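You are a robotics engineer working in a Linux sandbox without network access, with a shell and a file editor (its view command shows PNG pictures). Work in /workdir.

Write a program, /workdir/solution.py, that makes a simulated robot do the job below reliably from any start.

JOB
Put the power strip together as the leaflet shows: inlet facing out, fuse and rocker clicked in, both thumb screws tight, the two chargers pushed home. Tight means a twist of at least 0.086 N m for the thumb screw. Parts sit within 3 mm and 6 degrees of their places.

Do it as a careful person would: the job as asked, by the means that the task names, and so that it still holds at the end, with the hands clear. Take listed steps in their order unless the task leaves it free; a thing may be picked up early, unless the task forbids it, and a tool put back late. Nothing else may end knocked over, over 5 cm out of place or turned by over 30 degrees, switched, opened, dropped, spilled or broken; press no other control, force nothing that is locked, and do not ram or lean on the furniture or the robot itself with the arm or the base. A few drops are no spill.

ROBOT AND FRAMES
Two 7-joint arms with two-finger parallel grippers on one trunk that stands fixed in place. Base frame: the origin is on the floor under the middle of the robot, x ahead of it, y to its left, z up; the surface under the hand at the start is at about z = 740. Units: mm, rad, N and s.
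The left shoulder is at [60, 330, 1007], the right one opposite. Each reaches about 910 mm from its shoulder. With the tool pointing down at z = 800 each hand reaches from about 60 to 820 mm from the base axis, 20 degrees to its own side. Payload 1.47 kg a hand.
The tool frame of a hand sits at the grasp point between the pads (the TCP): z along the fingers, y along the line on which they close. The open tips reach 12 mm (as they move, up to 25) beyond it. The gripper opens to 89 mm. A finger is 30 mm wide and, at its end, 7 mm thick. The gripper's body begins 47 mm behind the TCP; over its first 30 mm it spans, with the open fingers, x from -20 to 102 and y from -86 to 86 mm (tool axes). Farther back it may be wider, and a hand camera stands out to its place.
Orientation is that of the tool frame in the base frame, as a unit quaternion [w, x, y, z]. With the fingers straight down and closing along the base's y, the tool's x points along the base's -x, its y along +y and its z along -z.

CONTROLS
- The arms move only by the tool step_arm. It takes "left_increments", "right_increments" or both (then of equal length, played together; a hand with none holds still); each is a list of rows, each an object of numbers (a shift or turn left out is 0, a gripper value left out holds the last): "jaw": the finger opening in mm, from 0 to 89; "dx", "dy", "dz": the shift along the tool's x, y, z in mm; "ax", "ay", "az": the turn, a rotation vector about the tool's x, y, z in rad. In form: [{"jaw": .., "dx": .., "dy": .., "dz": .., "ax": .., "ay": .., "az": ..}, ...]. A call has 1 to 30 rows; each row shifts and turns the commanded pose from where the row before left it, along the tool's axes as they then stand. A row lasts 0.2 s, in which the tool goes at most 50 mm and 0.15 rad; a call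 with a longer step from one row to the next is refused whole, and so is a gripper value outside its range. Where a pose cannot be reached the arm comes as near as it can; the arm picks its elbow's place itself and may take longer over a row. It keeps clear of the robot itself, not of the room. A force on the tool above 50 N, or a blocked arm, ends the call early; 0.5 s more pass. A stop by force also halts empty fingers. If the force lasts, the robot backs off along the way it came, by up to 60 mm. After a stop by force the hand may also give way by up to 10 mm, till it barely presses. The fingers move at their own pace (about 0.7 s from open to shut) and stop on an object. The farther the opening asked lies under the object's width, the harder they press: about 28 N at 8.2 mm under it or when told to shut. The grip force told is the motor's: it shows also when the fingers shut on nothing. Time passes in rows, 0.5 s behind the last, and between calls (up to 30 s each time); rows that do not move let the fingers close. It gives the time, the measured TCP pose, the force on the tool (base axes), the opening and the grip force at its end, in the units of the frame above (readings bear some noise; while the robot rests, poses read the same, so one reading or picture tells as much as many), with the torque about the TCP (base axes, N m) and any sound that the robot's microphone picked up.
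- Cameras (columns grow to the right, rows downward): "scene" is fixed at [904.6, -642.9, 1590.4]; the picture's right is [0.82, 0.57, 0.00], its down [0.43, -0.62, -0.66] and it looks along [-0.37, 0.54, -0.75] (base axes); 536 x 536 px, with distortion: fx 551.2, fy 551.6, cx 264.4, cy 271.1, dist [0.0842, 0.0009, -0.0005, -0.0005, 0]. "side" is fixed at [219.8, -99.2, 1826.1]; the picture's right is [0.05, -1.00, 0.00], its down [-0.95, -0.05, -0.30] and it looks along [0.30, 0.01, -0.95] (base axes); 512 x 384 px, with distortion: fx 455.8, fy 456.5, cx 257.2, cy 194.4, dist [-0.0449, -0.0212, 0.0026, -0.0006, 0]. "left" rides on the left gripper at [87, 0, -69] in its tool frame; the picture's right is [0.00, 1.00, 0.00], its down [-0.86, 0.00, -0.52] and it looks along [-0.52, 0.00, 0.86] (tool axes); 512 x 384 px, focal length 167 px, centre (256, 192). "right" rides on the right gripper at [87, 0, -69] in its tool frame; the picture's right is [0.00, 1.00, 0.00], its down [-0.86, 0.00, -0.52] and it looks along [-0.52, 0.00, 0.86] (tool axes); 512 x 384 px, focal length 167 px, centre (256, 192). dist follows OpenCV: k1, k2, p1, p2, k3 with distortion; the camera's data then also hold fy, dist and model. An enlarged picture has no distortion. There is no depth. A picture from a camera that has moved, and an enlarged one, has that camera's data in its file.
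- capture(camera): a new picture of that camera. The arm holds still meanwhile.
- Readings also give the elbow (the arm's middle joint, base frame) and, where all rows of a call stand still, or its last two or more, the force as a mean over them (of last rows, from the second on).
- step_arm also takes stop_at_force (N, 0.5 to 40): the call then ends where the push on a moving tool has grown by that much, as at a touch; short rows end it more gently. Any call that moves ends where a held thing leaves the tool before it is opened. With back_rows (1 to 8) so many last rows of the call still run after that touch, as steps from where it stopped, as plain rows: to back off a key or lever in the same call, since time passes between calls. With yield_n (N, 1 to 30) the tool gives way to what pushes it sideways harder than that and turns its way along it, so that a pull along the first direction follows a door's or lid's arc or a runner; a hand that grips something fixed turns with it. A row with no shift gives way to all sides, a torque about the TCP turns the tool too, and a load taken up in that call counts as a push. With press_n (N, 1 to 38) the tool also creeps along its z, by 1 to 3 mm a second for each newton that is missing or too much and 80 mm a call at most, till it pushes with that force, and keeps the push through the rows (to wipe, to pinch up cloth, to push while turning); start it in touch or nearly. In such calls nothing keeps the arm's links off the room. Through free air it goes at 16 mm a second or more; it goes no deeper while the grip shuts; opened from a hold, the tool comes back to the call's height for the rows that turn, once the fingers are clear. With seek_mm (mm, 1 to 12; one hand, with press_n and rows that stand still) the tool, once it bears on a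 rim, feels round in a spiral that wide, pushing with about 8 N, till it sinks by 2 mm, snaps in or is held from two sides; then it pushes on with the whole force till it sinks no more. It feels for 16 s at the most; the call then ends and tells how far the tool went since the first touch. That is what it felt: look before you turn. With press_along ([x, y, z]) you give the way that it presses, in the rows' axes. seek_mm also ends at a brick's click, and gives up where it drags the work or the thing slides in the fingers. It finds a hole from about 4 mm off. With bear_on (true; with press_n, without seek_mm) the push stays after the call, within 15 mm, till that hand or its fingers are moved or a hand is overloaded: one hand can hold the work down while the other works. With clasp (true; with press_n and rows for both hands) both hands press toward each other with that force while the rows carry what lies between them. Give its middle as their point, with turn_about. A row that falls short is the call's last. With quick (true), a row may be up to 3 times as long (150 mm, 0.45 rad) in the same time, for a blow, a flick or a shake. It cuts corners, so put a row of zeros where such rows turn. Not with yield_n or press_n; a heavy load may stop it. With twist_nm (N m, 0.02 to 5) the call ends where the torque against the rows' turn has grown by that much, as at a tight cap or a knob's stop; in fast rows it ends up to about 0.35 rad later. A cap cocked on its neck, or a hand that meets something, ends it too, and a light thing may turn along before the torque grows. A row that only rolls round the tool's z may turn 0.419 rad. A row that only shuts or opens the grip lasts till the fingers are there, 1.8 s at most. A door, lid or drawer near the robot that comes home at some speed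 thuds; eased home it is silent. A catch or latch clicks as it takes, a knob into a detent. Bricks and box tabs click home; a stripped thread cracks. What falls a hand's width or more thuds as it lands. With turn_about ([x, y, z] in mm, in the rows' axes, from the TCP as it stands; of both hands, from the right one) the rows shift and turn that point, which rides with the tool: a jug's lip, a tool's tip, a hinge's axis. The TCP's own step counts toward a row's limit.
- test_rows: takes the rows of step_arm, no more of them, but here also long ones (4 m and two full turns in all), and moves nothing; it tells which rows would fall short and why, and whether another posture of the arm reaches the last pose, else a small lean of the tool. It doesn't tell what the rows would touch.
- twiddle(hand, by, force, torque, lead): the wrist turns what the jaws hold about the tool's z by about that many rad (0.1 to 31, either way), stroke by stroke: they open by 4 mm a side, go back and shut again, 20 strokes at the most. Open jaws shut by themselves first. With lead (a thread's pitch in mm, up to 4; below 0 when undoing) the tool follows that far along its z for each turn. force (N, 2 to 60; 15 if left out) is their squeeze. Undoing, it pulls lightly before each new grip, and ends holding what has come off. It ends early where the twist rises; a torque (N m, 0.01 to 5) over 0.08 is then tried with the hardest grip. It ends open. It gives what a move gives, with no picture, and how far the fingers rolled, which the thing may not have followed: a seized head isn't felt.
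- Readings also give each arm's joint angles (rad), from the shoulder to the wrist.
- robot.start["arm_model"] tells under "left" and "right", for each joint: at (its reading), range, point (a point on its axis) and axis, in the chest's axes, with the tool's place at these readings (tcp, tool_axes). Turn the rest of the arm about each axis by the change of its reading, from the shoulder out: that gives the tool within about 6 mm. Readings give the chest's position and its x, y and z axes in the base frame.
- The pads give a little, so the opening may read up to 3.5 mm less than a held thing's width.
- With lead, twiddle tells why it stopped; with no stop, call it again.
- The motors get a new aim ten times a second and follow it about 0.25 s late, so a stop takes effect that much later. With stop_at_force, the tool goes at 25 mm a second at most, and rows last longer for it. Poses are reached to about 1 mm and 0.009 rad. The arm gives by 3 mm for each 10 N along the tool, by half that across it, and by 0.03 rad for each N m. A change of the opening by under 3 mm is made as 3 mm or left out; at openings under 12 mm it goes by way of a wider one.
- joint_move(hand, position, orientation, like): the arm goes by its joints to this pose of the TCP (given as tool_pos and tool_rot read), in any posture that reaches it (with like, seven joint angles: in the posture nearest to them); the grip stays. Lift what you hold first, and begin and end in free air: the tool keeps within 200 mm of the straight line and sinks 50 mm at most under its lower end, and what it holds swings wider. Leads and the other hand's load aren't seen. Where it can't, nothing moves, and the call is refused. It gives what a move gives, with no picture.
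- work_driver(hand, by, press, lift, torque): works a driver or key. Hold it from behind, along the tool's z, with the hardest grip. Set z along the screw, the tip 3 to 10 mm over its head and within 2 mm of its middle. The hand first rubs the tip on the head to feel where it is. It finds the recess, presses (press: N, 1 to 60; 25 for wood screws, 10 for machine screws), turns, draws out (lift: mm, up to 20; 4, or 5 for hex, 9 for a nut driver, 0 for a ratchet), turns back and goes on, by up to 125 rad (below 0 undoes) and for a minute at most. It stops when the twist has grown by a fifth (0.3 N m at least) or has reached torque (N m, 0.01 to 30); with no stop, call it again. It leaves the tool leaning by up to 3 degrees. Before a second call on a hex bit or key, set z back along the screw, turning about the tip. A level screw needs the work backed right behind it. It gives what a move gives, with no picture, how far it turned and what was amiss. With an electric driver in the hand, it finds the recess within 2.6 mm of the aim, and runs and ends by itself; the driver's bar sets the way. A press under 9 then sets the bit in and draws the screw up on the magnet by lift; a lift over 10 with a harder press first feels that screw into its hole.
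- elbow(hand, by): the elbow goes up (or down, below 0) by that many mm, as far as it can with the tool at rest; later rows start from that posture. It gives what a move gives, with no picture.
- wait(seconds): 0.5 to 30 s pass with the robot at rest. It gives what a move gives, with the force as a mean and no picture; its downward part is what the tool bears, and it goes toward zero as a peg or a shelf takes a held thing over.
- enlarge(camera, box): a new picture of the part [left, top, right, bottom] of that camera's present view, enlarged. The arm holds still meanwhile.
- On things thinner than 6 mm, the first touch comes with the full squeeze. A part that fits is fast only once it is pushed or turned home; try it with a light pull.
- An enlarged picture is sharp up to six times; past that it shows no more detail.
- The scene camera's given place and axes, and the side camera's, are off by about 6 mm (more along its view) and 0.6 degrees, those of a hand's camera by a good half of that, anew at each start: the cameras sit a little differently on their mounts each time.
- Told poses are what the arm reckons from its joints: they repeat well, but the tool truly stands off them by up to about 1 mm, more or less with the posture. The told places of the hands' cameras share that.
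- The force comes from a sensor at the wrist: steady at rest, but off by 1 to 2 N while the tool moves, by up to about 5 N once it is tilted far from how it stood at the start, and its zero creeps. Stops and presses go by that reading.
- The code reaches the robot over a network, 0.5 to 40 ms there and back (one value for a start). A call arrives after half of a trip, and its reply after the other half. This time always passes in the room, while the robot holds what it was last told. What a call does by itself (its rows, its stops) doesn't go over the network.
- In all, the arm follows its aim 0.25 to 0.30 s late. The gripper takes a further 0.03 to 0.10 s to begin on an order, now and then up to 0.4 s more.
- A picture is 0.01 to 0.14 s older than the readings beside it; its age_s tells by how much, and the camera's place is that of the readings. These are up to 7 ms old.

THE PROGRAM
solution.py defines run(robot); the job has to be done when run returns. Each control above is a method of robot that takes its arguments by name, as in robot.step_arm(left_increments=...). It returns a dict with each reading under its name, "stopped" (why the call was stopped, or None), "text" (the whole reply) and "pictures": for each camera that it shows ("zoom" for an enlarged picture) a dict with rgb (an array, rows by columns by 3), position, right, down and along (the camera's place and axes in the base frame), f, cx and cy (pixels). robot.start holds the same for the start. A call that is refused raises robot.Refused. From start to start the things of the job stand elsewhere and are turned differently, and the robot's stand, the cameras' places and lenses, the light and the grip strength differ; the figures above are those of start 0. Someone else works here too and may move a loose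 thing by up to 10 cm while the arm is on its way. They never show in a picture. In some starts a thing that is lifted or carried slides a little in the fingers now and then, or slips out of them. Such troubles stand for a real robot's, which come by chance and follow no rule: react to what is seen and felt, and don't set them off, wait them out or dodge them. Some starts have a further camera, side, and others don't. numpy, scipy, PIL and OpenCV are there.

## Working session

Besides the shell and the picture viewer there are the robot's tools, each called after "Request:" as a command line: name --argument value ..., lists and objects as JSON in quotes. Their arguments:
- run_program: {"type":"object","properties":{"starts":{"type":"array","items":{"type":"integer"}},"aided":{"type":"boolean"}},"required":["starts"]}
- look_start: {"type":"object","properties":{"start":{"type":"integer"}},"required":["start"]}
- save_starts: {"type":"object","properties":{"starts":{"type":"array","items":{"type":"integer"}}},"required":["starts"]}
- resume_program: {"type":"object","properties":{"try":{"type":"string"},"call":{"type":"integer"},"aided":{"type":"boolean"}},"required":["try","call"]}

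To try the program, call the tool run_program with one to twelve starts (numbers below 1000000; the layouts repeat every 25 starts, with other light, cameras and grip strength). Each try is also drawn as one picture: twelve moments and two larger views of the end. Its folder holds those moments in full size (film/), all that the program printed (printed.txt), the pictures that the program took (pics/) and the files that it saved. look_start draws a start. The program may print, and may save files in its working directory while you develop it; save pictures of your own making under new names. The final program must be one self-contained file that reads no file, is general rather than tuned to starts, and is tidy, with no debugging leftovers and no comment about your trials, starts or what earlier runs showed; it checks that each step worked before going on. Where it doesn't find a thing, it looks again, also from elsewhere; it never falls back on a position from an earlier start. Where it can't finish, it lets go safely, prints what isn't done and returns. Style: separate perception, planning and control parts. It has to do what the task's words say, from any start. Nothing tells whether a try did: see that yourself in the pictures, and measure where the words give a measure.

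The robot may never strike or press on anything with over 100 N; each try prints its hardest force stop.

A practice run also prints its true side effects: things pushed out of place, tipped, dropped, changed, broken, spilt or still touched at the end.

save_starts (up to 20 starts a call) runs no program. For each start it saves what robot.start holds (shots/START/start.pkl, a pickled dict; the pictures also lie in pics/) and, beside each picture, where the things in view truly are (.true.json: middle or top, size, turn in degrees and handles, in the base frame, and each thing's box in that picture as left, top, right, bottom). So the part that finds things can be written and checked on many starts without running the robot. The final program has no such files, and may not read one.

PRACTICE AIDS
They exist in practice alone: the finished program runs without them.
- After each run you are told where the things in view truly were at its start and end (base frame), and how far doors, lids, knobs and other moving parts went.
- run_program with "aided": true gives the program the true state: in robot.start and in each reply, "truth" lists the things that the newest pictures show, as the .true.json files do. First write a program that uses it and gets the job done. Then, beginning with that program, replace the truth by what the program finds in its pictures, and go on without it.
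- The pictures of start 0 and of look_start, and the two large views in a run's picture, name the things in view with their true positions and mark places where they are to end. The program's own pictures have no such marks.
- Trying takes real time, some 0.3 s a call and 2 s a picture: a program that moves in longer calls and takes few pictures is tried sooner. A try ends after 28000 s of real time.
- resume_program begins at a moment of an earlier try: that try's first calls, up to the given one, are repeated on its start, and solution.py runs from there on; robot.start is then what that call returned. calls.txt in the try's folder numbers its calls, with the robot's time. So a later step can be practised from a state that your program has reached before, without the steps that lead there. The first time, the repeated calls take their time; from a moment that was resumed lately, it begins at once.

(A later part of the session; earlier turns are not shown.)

Request:
run_program --starts '[4412,4513,4614,4715,4816,4917,5018,5119,5220,5321,5422,5523]'

```text
start 4412: the program ran to its end; ended at 1046 s after 622 calls; force stops 0; side effects: none; picture: runs/054_start4412/film.png
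truly, at the start (base frame, mm): copper earth bar middle [609.0, 280.0, 755.0], turned 91.0 degrees; brass contact rail middle [652.0, 192.0, 758.0], turned 85.0 degrees; brass contact rail middle [745.0, 232.0, 750.0], turned -65.0 degrees; mains inlet middle [486.0, 62.0, 752.0], turned 142.0 degrees; switch block middle [527.0, -38.0, 759.0], turned -30.0 degrees; socket cup middle [585.0, -465.0, 758.0], turned 138.0 degrees; socket cup middle [737.0, -485.0, 758.0], turned -89.0 degrees; socket cup middle [551.0, -249.0, 758.0], turned -12.0 degrees; socket cup middle [549.0, -333.0, 758.0], turned -14.0 degrees; strip cover middle [774.0, -268.0, 756.0], turned -74.0 degrees; cartridge fuse middle [476.0, -220.0, 743.0], turned -97.0 degrees; red rocker middle [571.0, -399.0, 748.0], turned -176.0 degrees; thumb screw middle [748.0, -9.0, 749.0], turned 143.0 degrees; thumb screw middle [572.0, -152.0, 749.0], turned -43.0 degrees; green charger middle [800.0, -53.0, 758.0], turned -149.0 degrees; yellow charger middle [483.0, -121.0, 758.0], turned -83.0 degrees
truly, at the end (base frame, mm): copper earth bar middle [634.0, -219.0, 762.0], turned 90.0 degrees; brass contact rail middle [644.0, -219.0, 763.0], turned 90.0 degrees; brass contact rail middle [625.0, -219.0, 763.0], turned -90.0 degrees; mains inlet middle [634.0, -36.0, 765.0], turned -90.0 degrees; switch block middle [634.0, -104.0, 772.0], turned 90.0 degrees; socket cup middle [634.0, -196.0, 771.0], turned -90.0 degrees; socket cup middle [634.0, -288.0, 771.0], turned 90.0 degrees; socket cup middle [634.0, -242.0, 771.0], turned 90.0 degrees; socket cup middle [634.0, -150.0, 771.0], turned 90.0 degrees; strip cover middle [634.0, -180.0, 775.0], turned -90.0 degrees; cartridge fuse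 middle [635.0, -76.0, 766.0], turned -90.0 degrees; red rocker middle [634.0, -104.0, 793.0], turned 90.0 degrees; thumb screw middle [634.0, -54.0, 792.0], turned 141.0 degrees; thumb screw middle [635.0, -325.0, 792.0], turned -60.0 degrees; green charger middle [634.0, -150.0, 792.0], turned 90.0 degrees; yellow charger middle [633.0, -242.0, 792.0], turned -90.0 degrees
The power strip is assembled.

start 4513: the program ran to its end; ended at 1129 s after 601 calls; force stops 0; side effects: none; picture: runs/054_start4513/film.png
truly, at the start (base frame, mm): copper earth bar middle [625.0, 290.0, 757.0], turned -90.0 degrees; brass contact rail middle [652.0, 329.0, 758.0], turned 87.0 degrees; brass contact rail middle [686.0, 164.0, 750.0], turned -178.0 degrees; mains inlet middle [483.0, 287.0, 752.0], turned -9.0 degrees; switch block middle [474.0, 350.0, 759.0], turned -48.0 degrees; socket cup middle [529.0, -89.0, 758.0], turned 89.0 degrees; socket cup middle [542.0, -395.0, 758.0], turned -175.0 degrees; socket cup middle [540.0, -268.0, 758.0], turned 108.0 degrees; socket cup middle [689.0, -298.0, 758.0], turned -85.0 degrees; strip cover middle [731.0, -84.0, 756.0], turned -90.0 degrees; cartridge fuse middle [520.0, -30.0, 753.0], turned -90.0 degrees; red rocker middle [520.0, 53.0, 748.0], turned -62.0 degrees; thumb screw middle [534.0, 410.0, 749.0], turned 49.0 degrees; thumb screw middle [776.0, 297.0, 749.0], turned -56.0 degrees; green charger middle [489.0, 126.0, 758.0], turned 70.0 degrees; yellow charger middle [607.0, 475.0, 758.0], turned -114.0 degrees
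truly, at the end (base frame, mm): copper earth bar middle [635.0, -68.0, 762.0], turned 90.0 degrees; brass contact rail middle [625.0, -69.0, 763.0], turned 90.0 degrees; brass contact rail middle [644.0, -69.0, 763.0], turned -90.0 degrees; mains inlet middle [634.0, 115.0, 765.0], turned -90.0 degrees; switch block middle [634.0, 47.0, 772.0], turned 90.0 degrees; socket cup middle [634.0, -92.0, 771.0], turned -90.0 degrees; socket cup middle [634.0, -137.0, 771.0], turned 90.0 degrees; socket cup middle [634.0, 0.0, 771.0], turned -90.0 degrees; socket cup middle [634.0, -46.0, 771.0], turned 90.0 degrees; strip cover middle [635.0, -30.0, 775.0], turned -90.0 degrees; cartridge fuse middle [634.0, 75.0, 766.0], turned 90.0 degrees; red rocker middle [634.0, 47.0, 793.0], turned 90.0 degrees; thumb screw middle [635.0, -174.0, 792.0], turned -152.0 degrees; thumb screw middle [634.0, 97.0, 792.0], turned 92.0 degrees; green charger middle [633.0, 0.0, 792.0], turned 90.0 degrees; yellow charger middle [634.0, -92.0, 791.0], turned 90.0 degrees
The power strip is assembled.

start 4614: the program ran to its end; ended at 1312 s after 743 calls; force stops 0; side effects: none; picture: runs/054_start4614/film.png
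truly, at the start (base frame, mm): copper earth bar middle [524.0, 185.0, 757.0], turned -90.0 degrees; brass contact rail middle [367.0, 64.0, 750.0], turned -97.0 degrees; brass contact rail middle [611.0, 135.0, 758.0], turned 94.0 degrees; mains inlet middle [373.0, -285.0, 752.0], turned -14.0 degrees; switch block middle [470.0, -312.0, 759.0], turned 109.0 degrees; socket cup middle [432.0, -455.0, 758.0], turned 6.0 degrees; socket cup middle [559.0, -561.0, 758.0], turned -5.0 degrees; socket cup middle [449.0, -248.0, 758.0], turned -38.0 degrees; socket cup middle [501.0, -429.0, 758.0], turned -129.0 degrees; strip cover middle [640.0, -137.0, 756.0], turned -95.0 degrees; cartridge fuse middle [414.0, -53.0, 743.0], turned -84.0 degrees; red rocker middle [462.0, -83.0, 748.0], turned -144.0 degrees; thumb screw middle [529.0, 311.0, 749.0], turned -94.0 degrees; thumb screw middle [705.0, 55.0, 749.0], turned 120.0 degrees; green charger middle [429.0, 312.0, 758.0], turned 12.0 degrees; yellow charger middle [390.0, 225.0, 758.0], turned 94.0 degrees
truly, at the end (base frame, mm): copper earth bar middle [534.0, -169.0, 762.0], turned 90.0 degrees; brass contact rail middle [544.0, -169.0, 763.0], turned 90.0 degrees; brass contact rail middle [525.0, -169.0, 763.0], turned -90.0 degrees; mains inlet middle [534.0, 14.0, 765.0], turned -90.0 degrees; switch block middle [534.0, -55.0, 772.0], turned 90.0 degrees; socket cup middle [535.0, -238.0, 771.0], turned -90.0 degrees; socket cup middle [534.0, -101.0, 771.0], turned -90.0 degrees; socket cup middle [534.0, -192.0, 771.0], turned -90.0 degrees; socket cup middle [534.0, -146.0, 771.0], turned 90.0 degrees; strip cover middle [534.0, -130.0, 775.0], turned -90.0 degrees; cartridge fuse middle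 [535.0, -26.0, 767.0], turned -90.0 degrees; red rocker middle [534.0, -55.0, 793.0], turned -91.0 degrees; thumb screw middle [534.0, -4.0, 792.0], turned 60.0 degrees; thumb screw middle [535.0, -275.0, 792.0], turned 152.0 degrees; green charger middle [533.0, -101.0, 791.0], turned -90.0 degrees; yellow charger middle [533.0, -192.0, 791.0], turned 90.0 degrees
earth bar: the part slipped from the fingers
The power strip is assembled.

start 4715: the program ran to its end; ended at 1284 s after 753 calls; force stops 0; side effects: none; picture: runs/054_start4715/film.png
truly, at the start (base frame, mm): copper earth bar middle [675.0, 190.0, 757.0], turned -90.0 degrees; brass contact rail middle [719.0, 190.0, 758.0], turned -90.0 degrees; brass contact rail middle [759.0, 160.0, 758.0], turned -103.0 degrees; mains inlet middle [640.0, 355.0, 752.0], turned -67.0 degrees; switch block middle [591.0, -46.0, 759.0], turned 39.0 degrees; socket cup middle [835.0, -403.0, 758.0], turned -99.0 degrees; socket cup middle [571.0, -432.0, 758.0], turned 125.0 degrees; socket cup middle [671.0, -373.0, 758.0], turned -180.0 degrees; socket cup middle [592.0, -318.0, 758.0], turned -83.0 degrees; strip cover middle [841.0, -22.0, 756.0], turned 92.0 degrees; cartridge fuse middle [546.0, -96.0, 743.0], turned -80.0 degrees; red rocker middle [527.0, -180.0, 748.0], turned 156.0 degrees; thumb screw middle [657.0, 180.0, 757.0], turned 83.0 degrees; thumb screw middle [754.0, -44.0, 749.0], turned 21.0 degrees; green charger middle [627.0, 64.0, 763.0], turned -160.0 degrees; yellow charger middle [521.0, 171.0, 758.0], turned -106.0 degrees
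truly, at the end (base frame, mm): copper earth bar middle [685.0, -170.0, 762.0], turned -90.0 degrees; brass contact rail middle [675.0, -169.0, 763.0], turned -90.0 degrees; brass contact rail middle [694.0, -169.0, 763.0], turned -90.0 degrees; mains inlet middle [686.0, 14.0, 765.0], turned -90.0 degrees; switch block middle [685.0, -55.0, 772.0], turned -91.0 degrees; socket cup middle [685.0, -239.0, 771.0], turned 90.0 degrees; socket cup middle [685.0, -147.0, 771.0], turned -90.0 degrees; socket cup middle [685.0, -101.0, 771.0], turned -90.0 degrees; socket cup middle [684.0, -193.0, 771.0], turned 90.0 degrees; strip cover middle [685.0, -131.0, 775.0], turned -90.0 degrees; cartridge fuse middle [685.0, -27.0, 766.0], turned -90.0 degrees; red rocker middle [685.0, -55.0, 793.0], turned -91.0 degrees; thumb screw middle [684.0, -276.0, 792.0], turned -88.0 degrees; thumb screw middle [685.0, -5.0, 792.0], turned 180.0 degrees; green charger middle [684.0, -101.0, 791.0], turned 90.0 degrees; yellow charger middle [684.0, -193.0, 791.0], turned -90.0 degrees
The power strip is assembled.

start 4816: the program ran to its end; ended at 1261 s after 707 calls; force stops 0; side effects: none; picture: runs/054_start4816/film.png
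truly, at the start (base frame, mm): copper earth bar middle [701.0, 327.0, 743.0], turned 90.0 degrees; brass contact rail middle [619.0, 290.0, 758.0], turned -90.0 degrees; brass contact rail middle [615.0, 156.0, 750.0], turned -180.0 degrees; mains inlet middle [454.0, -207.0, 752.0], turned -143.0 degrees; switch block middle [435.0, 54.0, 759.0], turned -53.0 degrees; socket cup middle [554.0, -244.0, 758.0], turned 129.0 degrees; socket cup middle [615.0, -329.0, 758.0], turned -91.0 degrees; socket cup middle [504.0, -339.0, 758.0], turned 21.0 degrees; socket cup middle [493.0, -140.0, 758.0], turned 46.0 degrees; strip cover middle [700.0, -107.0, 756.0], turned -87.0 degrees; cartridge fuse middle [428.0, 10.0, 743.0], turned -110.0 degrees; red rocker middle [517.0, 101.0, 748.0], turned -65.0 degrees; thumb screw middle [767.0, 92.0, 749.0], turned -40.0 degrees; thumb screw middle [565.0, 272.0, 757.0], turned -11.0 degrees; green charger middle [548.0, 452.0, 758.0], turned -93.0 degrees; yellow charger middle [446.0, 388.0, 758.0], turned 148.0 degrees
truly, at the end (base frame, mm): copper earth bar middle [585.0, -69.0, 762.0], turned -90.0 degrees; brass contact rail middle [594.0, -69.0, 763.0], turned -90.0 degrees; brass contact rail middle [575.0, -69.0, 763.0], turned -90.0 degrees; mains inlet middle [584.0, 114.0, 765.0], turned -90.0 degrees; switch block middle [584.0, 46.0, 772.0], turned 90.0 degrees; socket cup middle [584.0, 0.0, 771.0], turned -90.0 degrees; socket cup middle [584.0, -46.0, 771.0], turned 90.0 degrees; socket cup middle [584.0, -92.0, 771.0], turned -90.0 degrees; socket cup middle [584.0, -138.0, 771.0], turned -90.0 degrees; strip cover middle [584.0, -30.0, 775.0], turned -90.0 degrees; cartridge fuse middle [585.0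, 74.0, 766.0], turned 90.0 degrees; red rocker middle [584.0, 46.0, 793.0], turned 89.0 degrees; thumb screw middle [584.0, 96.0, 792.0], turned -137.0 degrees; thumb screw middle [584.0, -175.0, 792.0], turned -86.0 degrees; green charger middle [583.0, 0.0, 792.0], turned 90.0 degrees; yellow charger middle [583.0, -92.0, 792.0], turned 90.0 degrees
cover: a part isn't where it was
The power strip is assembled.

start 4917: the program ran to its end; ended at 1181 s after 675 calls; force stops 0; side effects: none; picture: runs/054_start4917/film.png
truly, at the start (base frame, mm): copper earth bar middle [577.0, 17.0, 749.0], turned 7.0 degrees; brass contact rail middle [569.0, 140.0, 758.0], turned -90.0 degrees; brass contact rail middle [492.0, 270.0, 756.0], turned -76.0 degrees; mains inlet middle [371.0, 95.0, 752.0], turned 70.0 degrees; switch block middle [461.0, -113.0, 759.0], turned -105.0 degrees; socket cup middle [411.0, -624.0, 758.0], turned 81.0 degrees; socket cup middle [415.0, -317.0, 758.0], turned 4.0 degrees; socket cup middle [556.0, -485.0, 758.0], turned 18.0 degrees; socket cup middle [470.0, -486.0, 758.0], turned -167.0 degrees; strip cover middle [634.0, -194.0, 756.0], turned -98.0 degrees; cartridge fuse middle [419.0, -162.0, 743.0], turned -93.0 degrees; red rocker middle [402.0, -57.0, 748.0], turned -106.0 degrees; thumb screw middle [601.0, 126.0, 757.0], turned -87.0 degrees; thumb screw middle [348.0, -196.0, 749.0], turned -33.0 degrees; green charger middle [688.0, 109.0, 758.0], turned -112.0 degrees; yellow charger middle [389.0, 242.0, 758.0], turned -55.0 degrees
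truly, at the end (base frame, mm): copper earth bar middle [534.0, -219.0, 762.0], turned -90.0 degrees; brass contact rail middle [544.0, -219.0, 763.0], turned 90.0 degrees; brass contact rail middle [525.0, -219.0, 763.0], turned 90.0 degrees; mains inlet middle [534.0, -36.0, 765.0], turned -90.0 degrees; switch block middle [534.0, -104.0, 772.0], turned 90.0 degrees; socket cup middle [534.0, -196.0, 771.0], turned -90.0 degrees; socket cup middle [534.0, -150.0, 771.0], turned 90.0 degrees; socket cup middle [534.0, -243.0, 771.0], turned -90.0 degrees; socket cup middle [534.0, -288.0, 771.0], turned 90.0 degrees; strip cover middle [534.0, -180.0, 775.0], turned -90.0 degrees; cartridge fuse middle [535.0, -76.0, 766.0], turned -90.0 degrees; red rocker middle [534.0, -104.0, 793.0], turned 90.0 degrees; thumb screw middle [535.0, -325.0, 792.0], turned 96.0 degrees; thumb screw middle [534.0, -54.0, 792.0], turned 78.0 degrees; green charger middle [534.0, -150.0, 792.0], turned 90.0 degrees; yellow charger middle [534.0, -243.0, 792.0], turned -90.0 degrees
The power strip is assembled.

start 5018: the program ran to its end; ended at 2186 s after 2449 calls; force stops 0; side effects: ps cup1 on the floor; picture: runs/054_start5018/film.png
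truly, at the start (base frame, mm): copper earth bar middle [510.0, 115.0, 749.0], turned -172.0 degrees; brass contact rail middle [619.0, 240.0, 758.0], turned -90.0 degrees; brass contact rail middle [736.0, 261.0, 755.0], turned -175.0 degrees; mains inlet middle [783.0, -33.0, 752.0], turned -170.0 degrees; switch block middle [443.0, -232.0, 759.0], turned -173.0 degrees; socket cup middle [784.0, -353.0, 758.0], turned 87.0 degrees; socket cup middle [508.0, -281.0, 758.0], turned 141.0 degrees; socket cup middle [550.0, -470.0, 758.0], turned 86.0 degrees; socket cup middle [457.0, -384.0, 758.0], turned 169.0 degrees; strip cover middle [698.0, -97.0, 756.0], turned -92.0 degrees; cartridge fuse middle [448.0, -151.0, 743.0], turned -95.0 degrees; red rocker middle [519.0, -55.0, 748.0], turned -65.0 degrees; thumb screw middle [442.0, 66.0, 749.0], turned 75.0 degrees; thumb screw middle [694.0, 326.0, 749.0], turned 98.0 degrees; green charger middle [575.0, 368.0, 758.0], turned 9.0 degrees; yellow charger middle [461.0, 199.0, 759.0], turned 137.0 degrees
truly, at the end (base frame, mm): 
socket cup: the part slipped from the fingers
socket cup: the socket cup wasn't found
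socket cup: the socket cup wasn't found
socket cup: the socket cup wasn't found
socket cup: the socket cup wasn't found
socket cup: the socket cup wasn't found
socket cup: the socket cup wasn't found
socket cup: the socket cup wasn't found
socket cup: the socket cup wasn't found
socket cup: the socket cup wasn't found
Giving up: the socket cup wasn't found
Not done: socket cup, cover, rocker, thumb screw, thumb screw, green charger, yellow charger

start 5119: the program ran to its end; ended at 1132 s after 620 calls; force stops 0; side effects: none; picture: runs/054_start5119/film.png
truly, at the start (base frame, mm): copper earth bar middle [710.0, 211.0, 749.0], turned 90.0 degrees; brass contact rail middle [644.0, 93.0, 758.0], turned 91.0 degrees; brass contact rail middle [775.0, 137.0, 750.0], turned -116.0 degrees; mains inlet middle [473.0, -51.0, 752.0], turned 102.0 degrees; switch block middle [664.0, -246.0, 759.0], turned 82.0 degrees; socket cup middle [616.0, -417.0, 758.0], turned -3.0 degrees; socket cup middle [629.0, -553.0, 758.0], turned -98.0 degrees; socket cup middle [791.0, -496.0, 758.0], turned -79.0 degrees; socket cup middle [685.0, -359.0, 758.0], turned -141.0 degrees; strip cover middle [740.0, -152.0, 756.0], turned -91.0 degrees; cartridge fuse middle [464.0, -208.0, 743.0], turned -104.0 degrees; red rocker middle [439.0, 63.0, 748.0], turned -127.0 degrees; thumb screw middle [653.0, -103.0, 749.0], turned 38.0 degrees; thumb screw middle [411.0, -47.0, 749.0], turned -36.0 degrees; green charger middle [433.0, 154.0, 758.0], turned 23.0 degrees; yellow charger middle [615.0, 310.0, 758.0], turned 87.0 degrees
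truly, at the end (base frame, mm): copper earth bar middle [585.0, -169.0, 762.0], turned 90.0 degrees; brass contact rail middle [594.0, -169.0, 763.0], turned -90.0 degrees; brass contact rail middle [575.0, -169.0, 763.0], turned -90.0 degrees; mains inlet middle [584.0, 14.0, 765.0], turned -90.0 degrees; switch block middle [584.0, -54.0, 772.0], turned -90.0 degrees; socket cup middle [584.0, -100.0, 771.0], turned 90.0 degrees; socket cup middle [584.0, -146.0, 771.0], turned 90.0 degrees; socket cup middle [584.0, -238.0, 771.0], turned 90.0 degrees; socket cup middle [584.0, -193.0, 771.0], turned 90.0 degrees; strip cover middle [584.0, -130.0, 775.0], turned -90.0 degrees; cartridge fuse middle [585.0, -26.0, 766.0], turned -90.0 degrees; red rocker middle [584.0, -54.0, 793.0], turned 90.0 degrees; thumb screw middle [585.0, -275.0, 792.0], turned -57.0 degrees; thumb screw middle [584.0, -4.0, 792.0], turned 136.0 degrees; green charger middle [583.0, -101.0, 792.0], turned 90.0 degrees; yellow charger middle [583.0, -192.0, 792.0], turned 90.0 degrees
The power strip is assembled.

start 5220: the program ran to its end; ended at 1069 s after 614 calls; force stops 0; side effects: none; picture: runs/054_start5220/film.png
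truly, at the start (base frame, mm): copper earth bar middle [575.0, 140.0, 757.0], turned -90.0 degrees; brass contact rail middle [619.0, 140.0, 758.0], turned -90.0 degrees; brass contact rail middle [759.0, 101.0, 750.0], turned 76.0 degrees; mains inlet middle [426.0, 248.0, 752.0], turned 114.0 degrees; switch block middle [433.0, 35.0, 759.0], turned 79.0 degrees; socket cup middle [768.0, -477.0, 758.0], turned 143.0 degrees; socket cup middle [546.0, -410.0, 758.0], turned -49.0 degrees; socket cup middle [659.0, -369.0, 758.0], turned 16.0 degrees; socket cup middle [450.0, -379.0, 758.0], turned -70.0 degrees; strip cover middle [738.0, -259.0, 756.0], turned -90.0 degrees; cartridge fuse middle [474.0, -80.0, 743.0], turned -113.0 degrees; red rocker middle [489.0, -284.0, 748.0], turned 21.0 degrees; thumb screw middle [418.0, -184.0, 749.0], turned 26.0 degrees; thumb screw middle [649.0, -247.0, 749.0], turned -125.0 degrees; green charger middle [660.0, 153.0, 766.0], turned -117.0 degrees; yellow charger middle [436.0, 168.0, 758.0], turned 96.0 degrees
truly, at the end (base frame, mm): copper earth bar middle [584.0, -219.0, 762.0], turned 90.0 degrees; brass contact rail middle [594.0, -219.0, 763.0], turned 90.0 degrees; brass contact rail middle [575.0, -219.0, 763.0], turned 90.0 degrees; mains inlet middle [584.0, -36.0, 765.0], turned -90.0 degrees; switch block middle [584.0, -104.0, 772.0], turned -90.0 degrees; socket cup middle [584.0, -288.0, 771.0], turned 90.0 degrees; socket cup middle [584.0, -151.0, 771.0], turned 90.0 degrees; socket cup middle [584.0, -242.0, 771.0], turned -90.0 degrees; socket cup middle [584.0, -196.0, 771.0], turned 90.0 degrees; strip cover middle [584.0, -180.0, 775.0], turned -90.0 degrees; cartridge fuse middle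 [585.0, -76.0, 766.0], turned -90.0 degrees; red rocker middle [584.0, -104.0, 793.0], turned -90.0 degrees; thumb screw middle [585.0, -325.0, 792.0], turned -109.0 degrees; thumb screw middle [584.0, -54.0, 792.0], turned 120.0 degrees; green charger middle [583.0, -151.0, 792.0], turned 90.0 degrees; yellow charger middle [584.0, -242.0, 792.0], turned 90.0 degrees
The power strip is assembled.

start 5321: the program ran to its end; ended at 1303 s after 768 calls; force stops 0; side effects: none; picture: runs/054_start5321/film.png
truly, at the start (base frame, mm): copper earth bar middle [625.0, 290.0, 757.0], turned -90.0 degrees; brass contact rail middle [692.0, 298.0, 758.0], turned -86.0 degrees; brass contact rail middle [654.0, 175.0, 750.0], turned 179.0 degrees; mains inlet middle [807.0, 54.0, 752.0], turned -178.0 degrees; switch block middle [491.0, 49.0, 759.0], turned 105.0 degrees; socket cup middle [585.0, -288.0, 758.0], turned -68.0 degrees; socket cup middle [545.0, -164.0, 758.0], turned 95.0 degrees; socket cup middle [694.0, -293.0, 758.0], turned -10.0 degrees; socket cup middle [537.0, -375.0, 758.0], turned -127.0 degrees; strip cover middle [733.0, -76.0, 756.0], turned -84.0 degrees; cartridge fuse middle [501.0, -82.0, 743.0], turned -111.0 degrees; red rocker middle [563.0, -75.0, 748.0], turned 65.0 degrees; thumb screw middle [500.0, 151.0, 749.0], turned -49.0 degrees; thumb screw middle [579.0, 432.0, 749.0], turned -171.0 degrees; green charger middle [826.0, 232.0, 758.0], turned -113.0 degrees; yellow charger middle [503.0, 404.0, 758.0], turned 53.0 degrees
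truly, at the end (base frame, mm): copper earth bar middle [635.0, -69.0, 762.0], turned 90.0 degrees; brass contact rail middle [645.0, -69.0, 763.0], turned -90.0 degrees; brass contact rail middle [626.0, -69.0, 763.0], turned 90.0 degrees; mains inlet middle [635.0, 114.0, 765.0], turned -90.0 degrees; switch block middle [635.0, 46.0, 772.0], turned -91.0 degrees; socket cup middle [635.0, -46.0, 771.0], turned 90.0 degrees; socket cup middle [635.0, -93.0, 771.0], turned 90.0 degrees; socket cup middle [635.0, 0.0, 771.0], turned 90.0 degrees; socket cup middle [635.0, -138.0, 771.0], turned 90.0 degrees; strip cover middle [635.0, -30.0, 775.0], turned -90.0 degrees; cartridge fuse middle [635.0, 74.0, 766.0], turned 90.0 degrees; red rocker middle [635.0, 46.0, 793.0], turned 90.0 degrees; thumb screw middle [635.0, 96.0, 792.0], turned 165.0 degrees; thumb screw middle [635.0, -175.0, 792.0], turned 178.0 degrees; green charger middle [635.0, 0.0, 792.0], turned -90.0 degrees; yellow charger middle [634.0, -93.0, 791.0], turned 90.0 degrees
socket cup: the part slipped from the fingers
The power strip is assembled.

start 5422: the program ran to its end; ended at 1248 s after 710 calls; force stops 0; side effects: none; picture: runs/054_start5422/film.png
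truly, at the start (base frame, mm): copper earth bar middle [508.0, 330.0, 755.0], turned 94.0 degrees; brass contact rail middle [596.0, 188.0, 758.0], turned -92.0 degrees; brass contact rail middle [785.0, 223.0, 750.0], turned -146.0 degrees; mains inlet middle [387.0, 15.0, 752.0], turned 51.0 degrees; switch block middle [387.0, -283.0, 759.0], turned -151.0 degrees; socket cup middle [447.0, -505.0, 758.0], turned -148.0 degrees; socket cup middle [548.0, -405.0, 758.0], turned 4.0 degrees; socket cup middle [532.0, -549.0, 758.0], turned -162.0 degrees; socket cup middle [406.0, -353.0, 758.0], turned 48.0 degrees; strip cover middle [669.0, -130.0, 756.0], turned -91.0 degrees; cartridge fuse middle [437.0, -242.0, 743.0], turned -82.0 degrees; red rocker middle [436.0, 58.0, 748.0], turned 109.0 degrees; thumb screw middle [342.0, 41.0, 749.0], turned 106.0 degrees; thumb screw middle [605.0, -163.0, 749.0], turned 18.0 degrees; green charger middle [398.0, 190.0, 758.0], turned 78.0 degrees; yellow charger middle [401.0, -67.0, 758.0], turned -5.0 degrees
truly, at the end (base frame, mm): copper earth bar middle [534.0, -169.0, 762.0], turned -90.0 degrees; brass contact rail middle [525.0, -169.0, 763.0], turned 90.0 degrees; brass contact rail middle [544.0, -169.0, 763.0], turned -90.0 degrees; mains inlet middle [534.0, 14.0, 765.0], turned -90.0 degrees; switch block middle [534.0, -54.0, 772.0], turned -90.0 degrees; socket cup middle [534.0, -146.0, 771.0], turned 90.0 degrees; socket cup middle [534.0, -100.0, 771.0], turned 90.0 degrees; socket cup middle [534.0, -239.0, 771.0], turned 90.0 degrees; socket cup middle [534.0, -193.0, 771.0], turned -90.0 degrees; strip cover middle [534.0, -130.0, 775.0], turned -90.0 degrees; cartridge fuse middle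 [535.0, -26.0, 766.0], turned 90.0 degrees; red rocker middle [534.0, -54.0, 793.0], turned 90.0 degrees; thumb screw middle [534.0, -4.0, 792.0], turned 67.0 degrees; thumb screw middle [535.0, -275.0, 792.0], turned -104.0 degrees; green charger middle [534.0, -100.0, 792.0], turned 90.0 degrees; yellow charger middle [533.0, -193.0, 792.0], turned -90.0 degrees
switch block: the part slipped from the fingers
cover: the part slipped from the fingers
The power strip is assembled.

start 5523: the program ran to its end; ended at 1218 s after 697 calls; force stops 0; side effects: none; picture: runs/054_start5523/film.png
truly, at the start (base frame, mm): copper earth bar middle [588.0, 275.0, 756.0], turned -86.0 degrees; brass contact rail middle [726.0, 146.0, 750.0], turned -97.0 degrees; brass contact rail middle [663.0, 140.0, 758.0], turned -90.0 degrees; mains inlet middle [495.0, -103.0, 752.0], turned 27.0 degrees; switch block middle [748.0, 3.0, 759.0], turned -113.0 degrees; socket cup middle [826.0, -464.0, 758.0], turned -153.0 degrees; socket cup middle [465.0, -503.0, 758.0], turned 78.0 degrees; socket cup middle [616.0, -468.0, 758.0], turned -32.0 degrees; socket cup middle [522.0, -384.0, 758.0], turned 29.0 degrees; strip cover middle [713.0, -204.0, 756.0], turned -96.0 degrees; cartridge fuse middle [432.0, -119.0, 743.0], turned -80.0 degrees; red rocker middle [430.0, -296.0, 748.0], turned 116.0 degrees; thumb screw middle [486.0, -230.0, 749.0], turned 123.0 degrees; thumb screw middle [687.0, 4.0, 749.0], turned -149.0 degrees; green charger middle [406.0, 136.0, 758.0], turned -180.0 degrees; yellow charger middle [459.0, 303.0, 758.0], turned -137.0 degrees
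truly, at the end (base frame, mm): copper earth bar middle [584.0, -219.0, 762.0], turned 90.0 degrees; brass contact rail middle [575.0, -219.0, 763.0], turned 90.0 degrees; brass contact rail middle [594.0, -219.0, 763.0], turned 90.0 degrees; mains inlet middle [584.0, -36.0, 765.0], turned -90.0 degrees; switch block middle [584.0, -104.0, 772.0], turned -90.0 degrees; socket cup middle [584.0, -242.0, 771.0], turned -90.0 degrees; socket cup middle [584.0, -150.0, 771.0], turned 90.0 degrees; socket cup middle [584.0, -288.0, 771.0], turned 90.0 degrees; socket cup middle [584.0, -196.0, 771.0], turned 90.0 degrees; strip cover middle [584.0, -180.0, 775.0], turned -90.0 degrees; cartridge fuse middle [585.0, -76.0, 766.0], turned 90.0 degrees; red rocker middle [584.0, -104.0, 793.0], turned -90.0 degrees; thumb screw middle [584.0, -54.0, 792.0], turned 121.0 degrees; thumb screw middle [585.0, -325.0, 792.0], turned 152.0 degrees; green charger middle [584.0, -150.0, 792.0], turned -90.0 degrees; yellow charger middle [583.0, -242.0, 791.0], turned -90.0 degrees
socket cup: the part slipped from the fingers
The power strip is assembled.
```

```bash
cd /workdir; ls runs/054_start5018 runs/054_start5018/film; ls runs/054_start5018/pics | wc -l; cmp solution.py old/solution_053.py && echo same; sed -n 290,460p runs/054_start5018/calls.txt | awk '{printf "%s:%s:%s ", $1,$2,substr($4,1,4)}'
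```

```text
runs/054_start5018:
calls.txt
film
film.png
pics
printed.txt
solution.py

runs/054_start5018/film:
00_0s.png
01_49s.png
02_100s.png
03_174s.png
04_301s.png
05_477s.png
06_760s.png
07_960s.png
08_1184s.png
09_1487s.png
10_1861s.png
11_2186s.png
3844
same
290:352.4:join 291:355.3:join 292:355.3:enla 293:355.9:enla 294:357.5:step 295:357.5:enla 296:364.7:step 297:366.6:step 298:367.8:step 299:369.6:step 300:371.1:step 301:371.1:enla 302:371.4:enla 303:376.9:join 304:376.9:enla 305:378.7:step 306:379.5:step 307:382.1:step 308:383.6:step 309:385.0:step 310:385.0:enla 311:386.3:join 312:389.9:join 313:389.9:enla 314:390.5:enla 315:392.1:step 316:392.1:enla 317:399.3:step 318:401.0:step 319:402.2:step 320:404.0:step 321:405.6:step 322:405.6:enla 323:405.8:enla 324:410.1:join 325:410.1:enla 326:411.9:step 327:412.6:step 328:415.2:step 329:417.0:step 330:418.4:step 331:418.4:enla 332:419.6:join 333:425.9:join 334:426.9:join 335:426.9:enla 336:428.3:join 337:428.3:enla 338:430.2:step 339:432.4:step 340:433.6:step 341:435.4:step 342:437.0:step 343:439.3:join 344:439.3:enla 345:441.1:step 346:441.9:step 347:444.4:step 348:446.0:step 349:447.4:step 350:447.4:enla 351:448.8:join 352:450.1:join 353:451.5:step 354:453.1:step 355:455.2:step 356:456.5:join 357:456.5:enla 358:456.5:enla 359:456.6:enla 360:456.6:enla 361:456.8:enla 362:457.0:enla 363:457.6:enla 364:458.3:enla 365:458.9:enla 366:459.4:enla 367:460.8:join 368:460.8:enla 369:460.8:enla 370:460.8:enla 371:460.9:enla 372:461.1:enla 373:463.0:enla 374:463.2:enla 375:463.9:enla 376:464.5:enla 377:465.0:enla 378:465.5:enla 379:469.1:join 380:469.1:enla 381:469.2:enla 382:469.2:enla 383:469.2:enla 384:469.5:enla 385:469.8:enla 386:470.3:enla 387:470.6:enla 388:471.2:enla 389:476.6:join 390:476.6:enla 391:476.7:enla 392:476.7:enla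 393:476.7:enla 394:476.9:enla 395:477.1:enla 396:477.4:enla 397:477.9:enla 398:480.9:join 399:481.0:enla 400:481.0:enla 401:481.0:enla 402:481.0:enla 403:481.3:enla 404:482.2:enla 405:482.3:enla 406:482.4:enla 407:483.1:enla 408:483.7:enla 409:484.4:enla 410:484.8:enla 411:487.4:join 412:487.5:enla 413:487.5:enla 414:487.5:enla 415:487.5:enla 416:487.8:enla 417:488.4:enla 418:488.9:enla 419:489.6:enla 420:490.2:enla 421:493.5:join 422:493.5:enla 423:493.5:enla 424:493.5:enla 425:493.6:enla 426:493.8:enla 427:494.5:enla 428:495.3:enla 429:495.5:enla 430:496.6:enla 431:497.3:enla 432:497.7:enla 433:498.3:enla 434:498.8:enla 435:501.7:join 436:501.7:enla 437:501.7:enla 438:501.7:enla 439:501.8:enla 440:502.0:enla 441:502.4:enla 442:502.9:enla 443:503.2:enla 444:503.7:enla 445:503.9:enla 446:507.1:join 447:509.4:join 448:509.4:enla 449:509.4:enla 450:509.5:enla 451:509.5:enla 452:509.7:enla 453:509.9:enla 454:510.7:enla 455:510.9:enla 456:511.6:enla 457:511.7:enla 458:512.0:enla 459:512.6:enla 460:513.2:enla 
```

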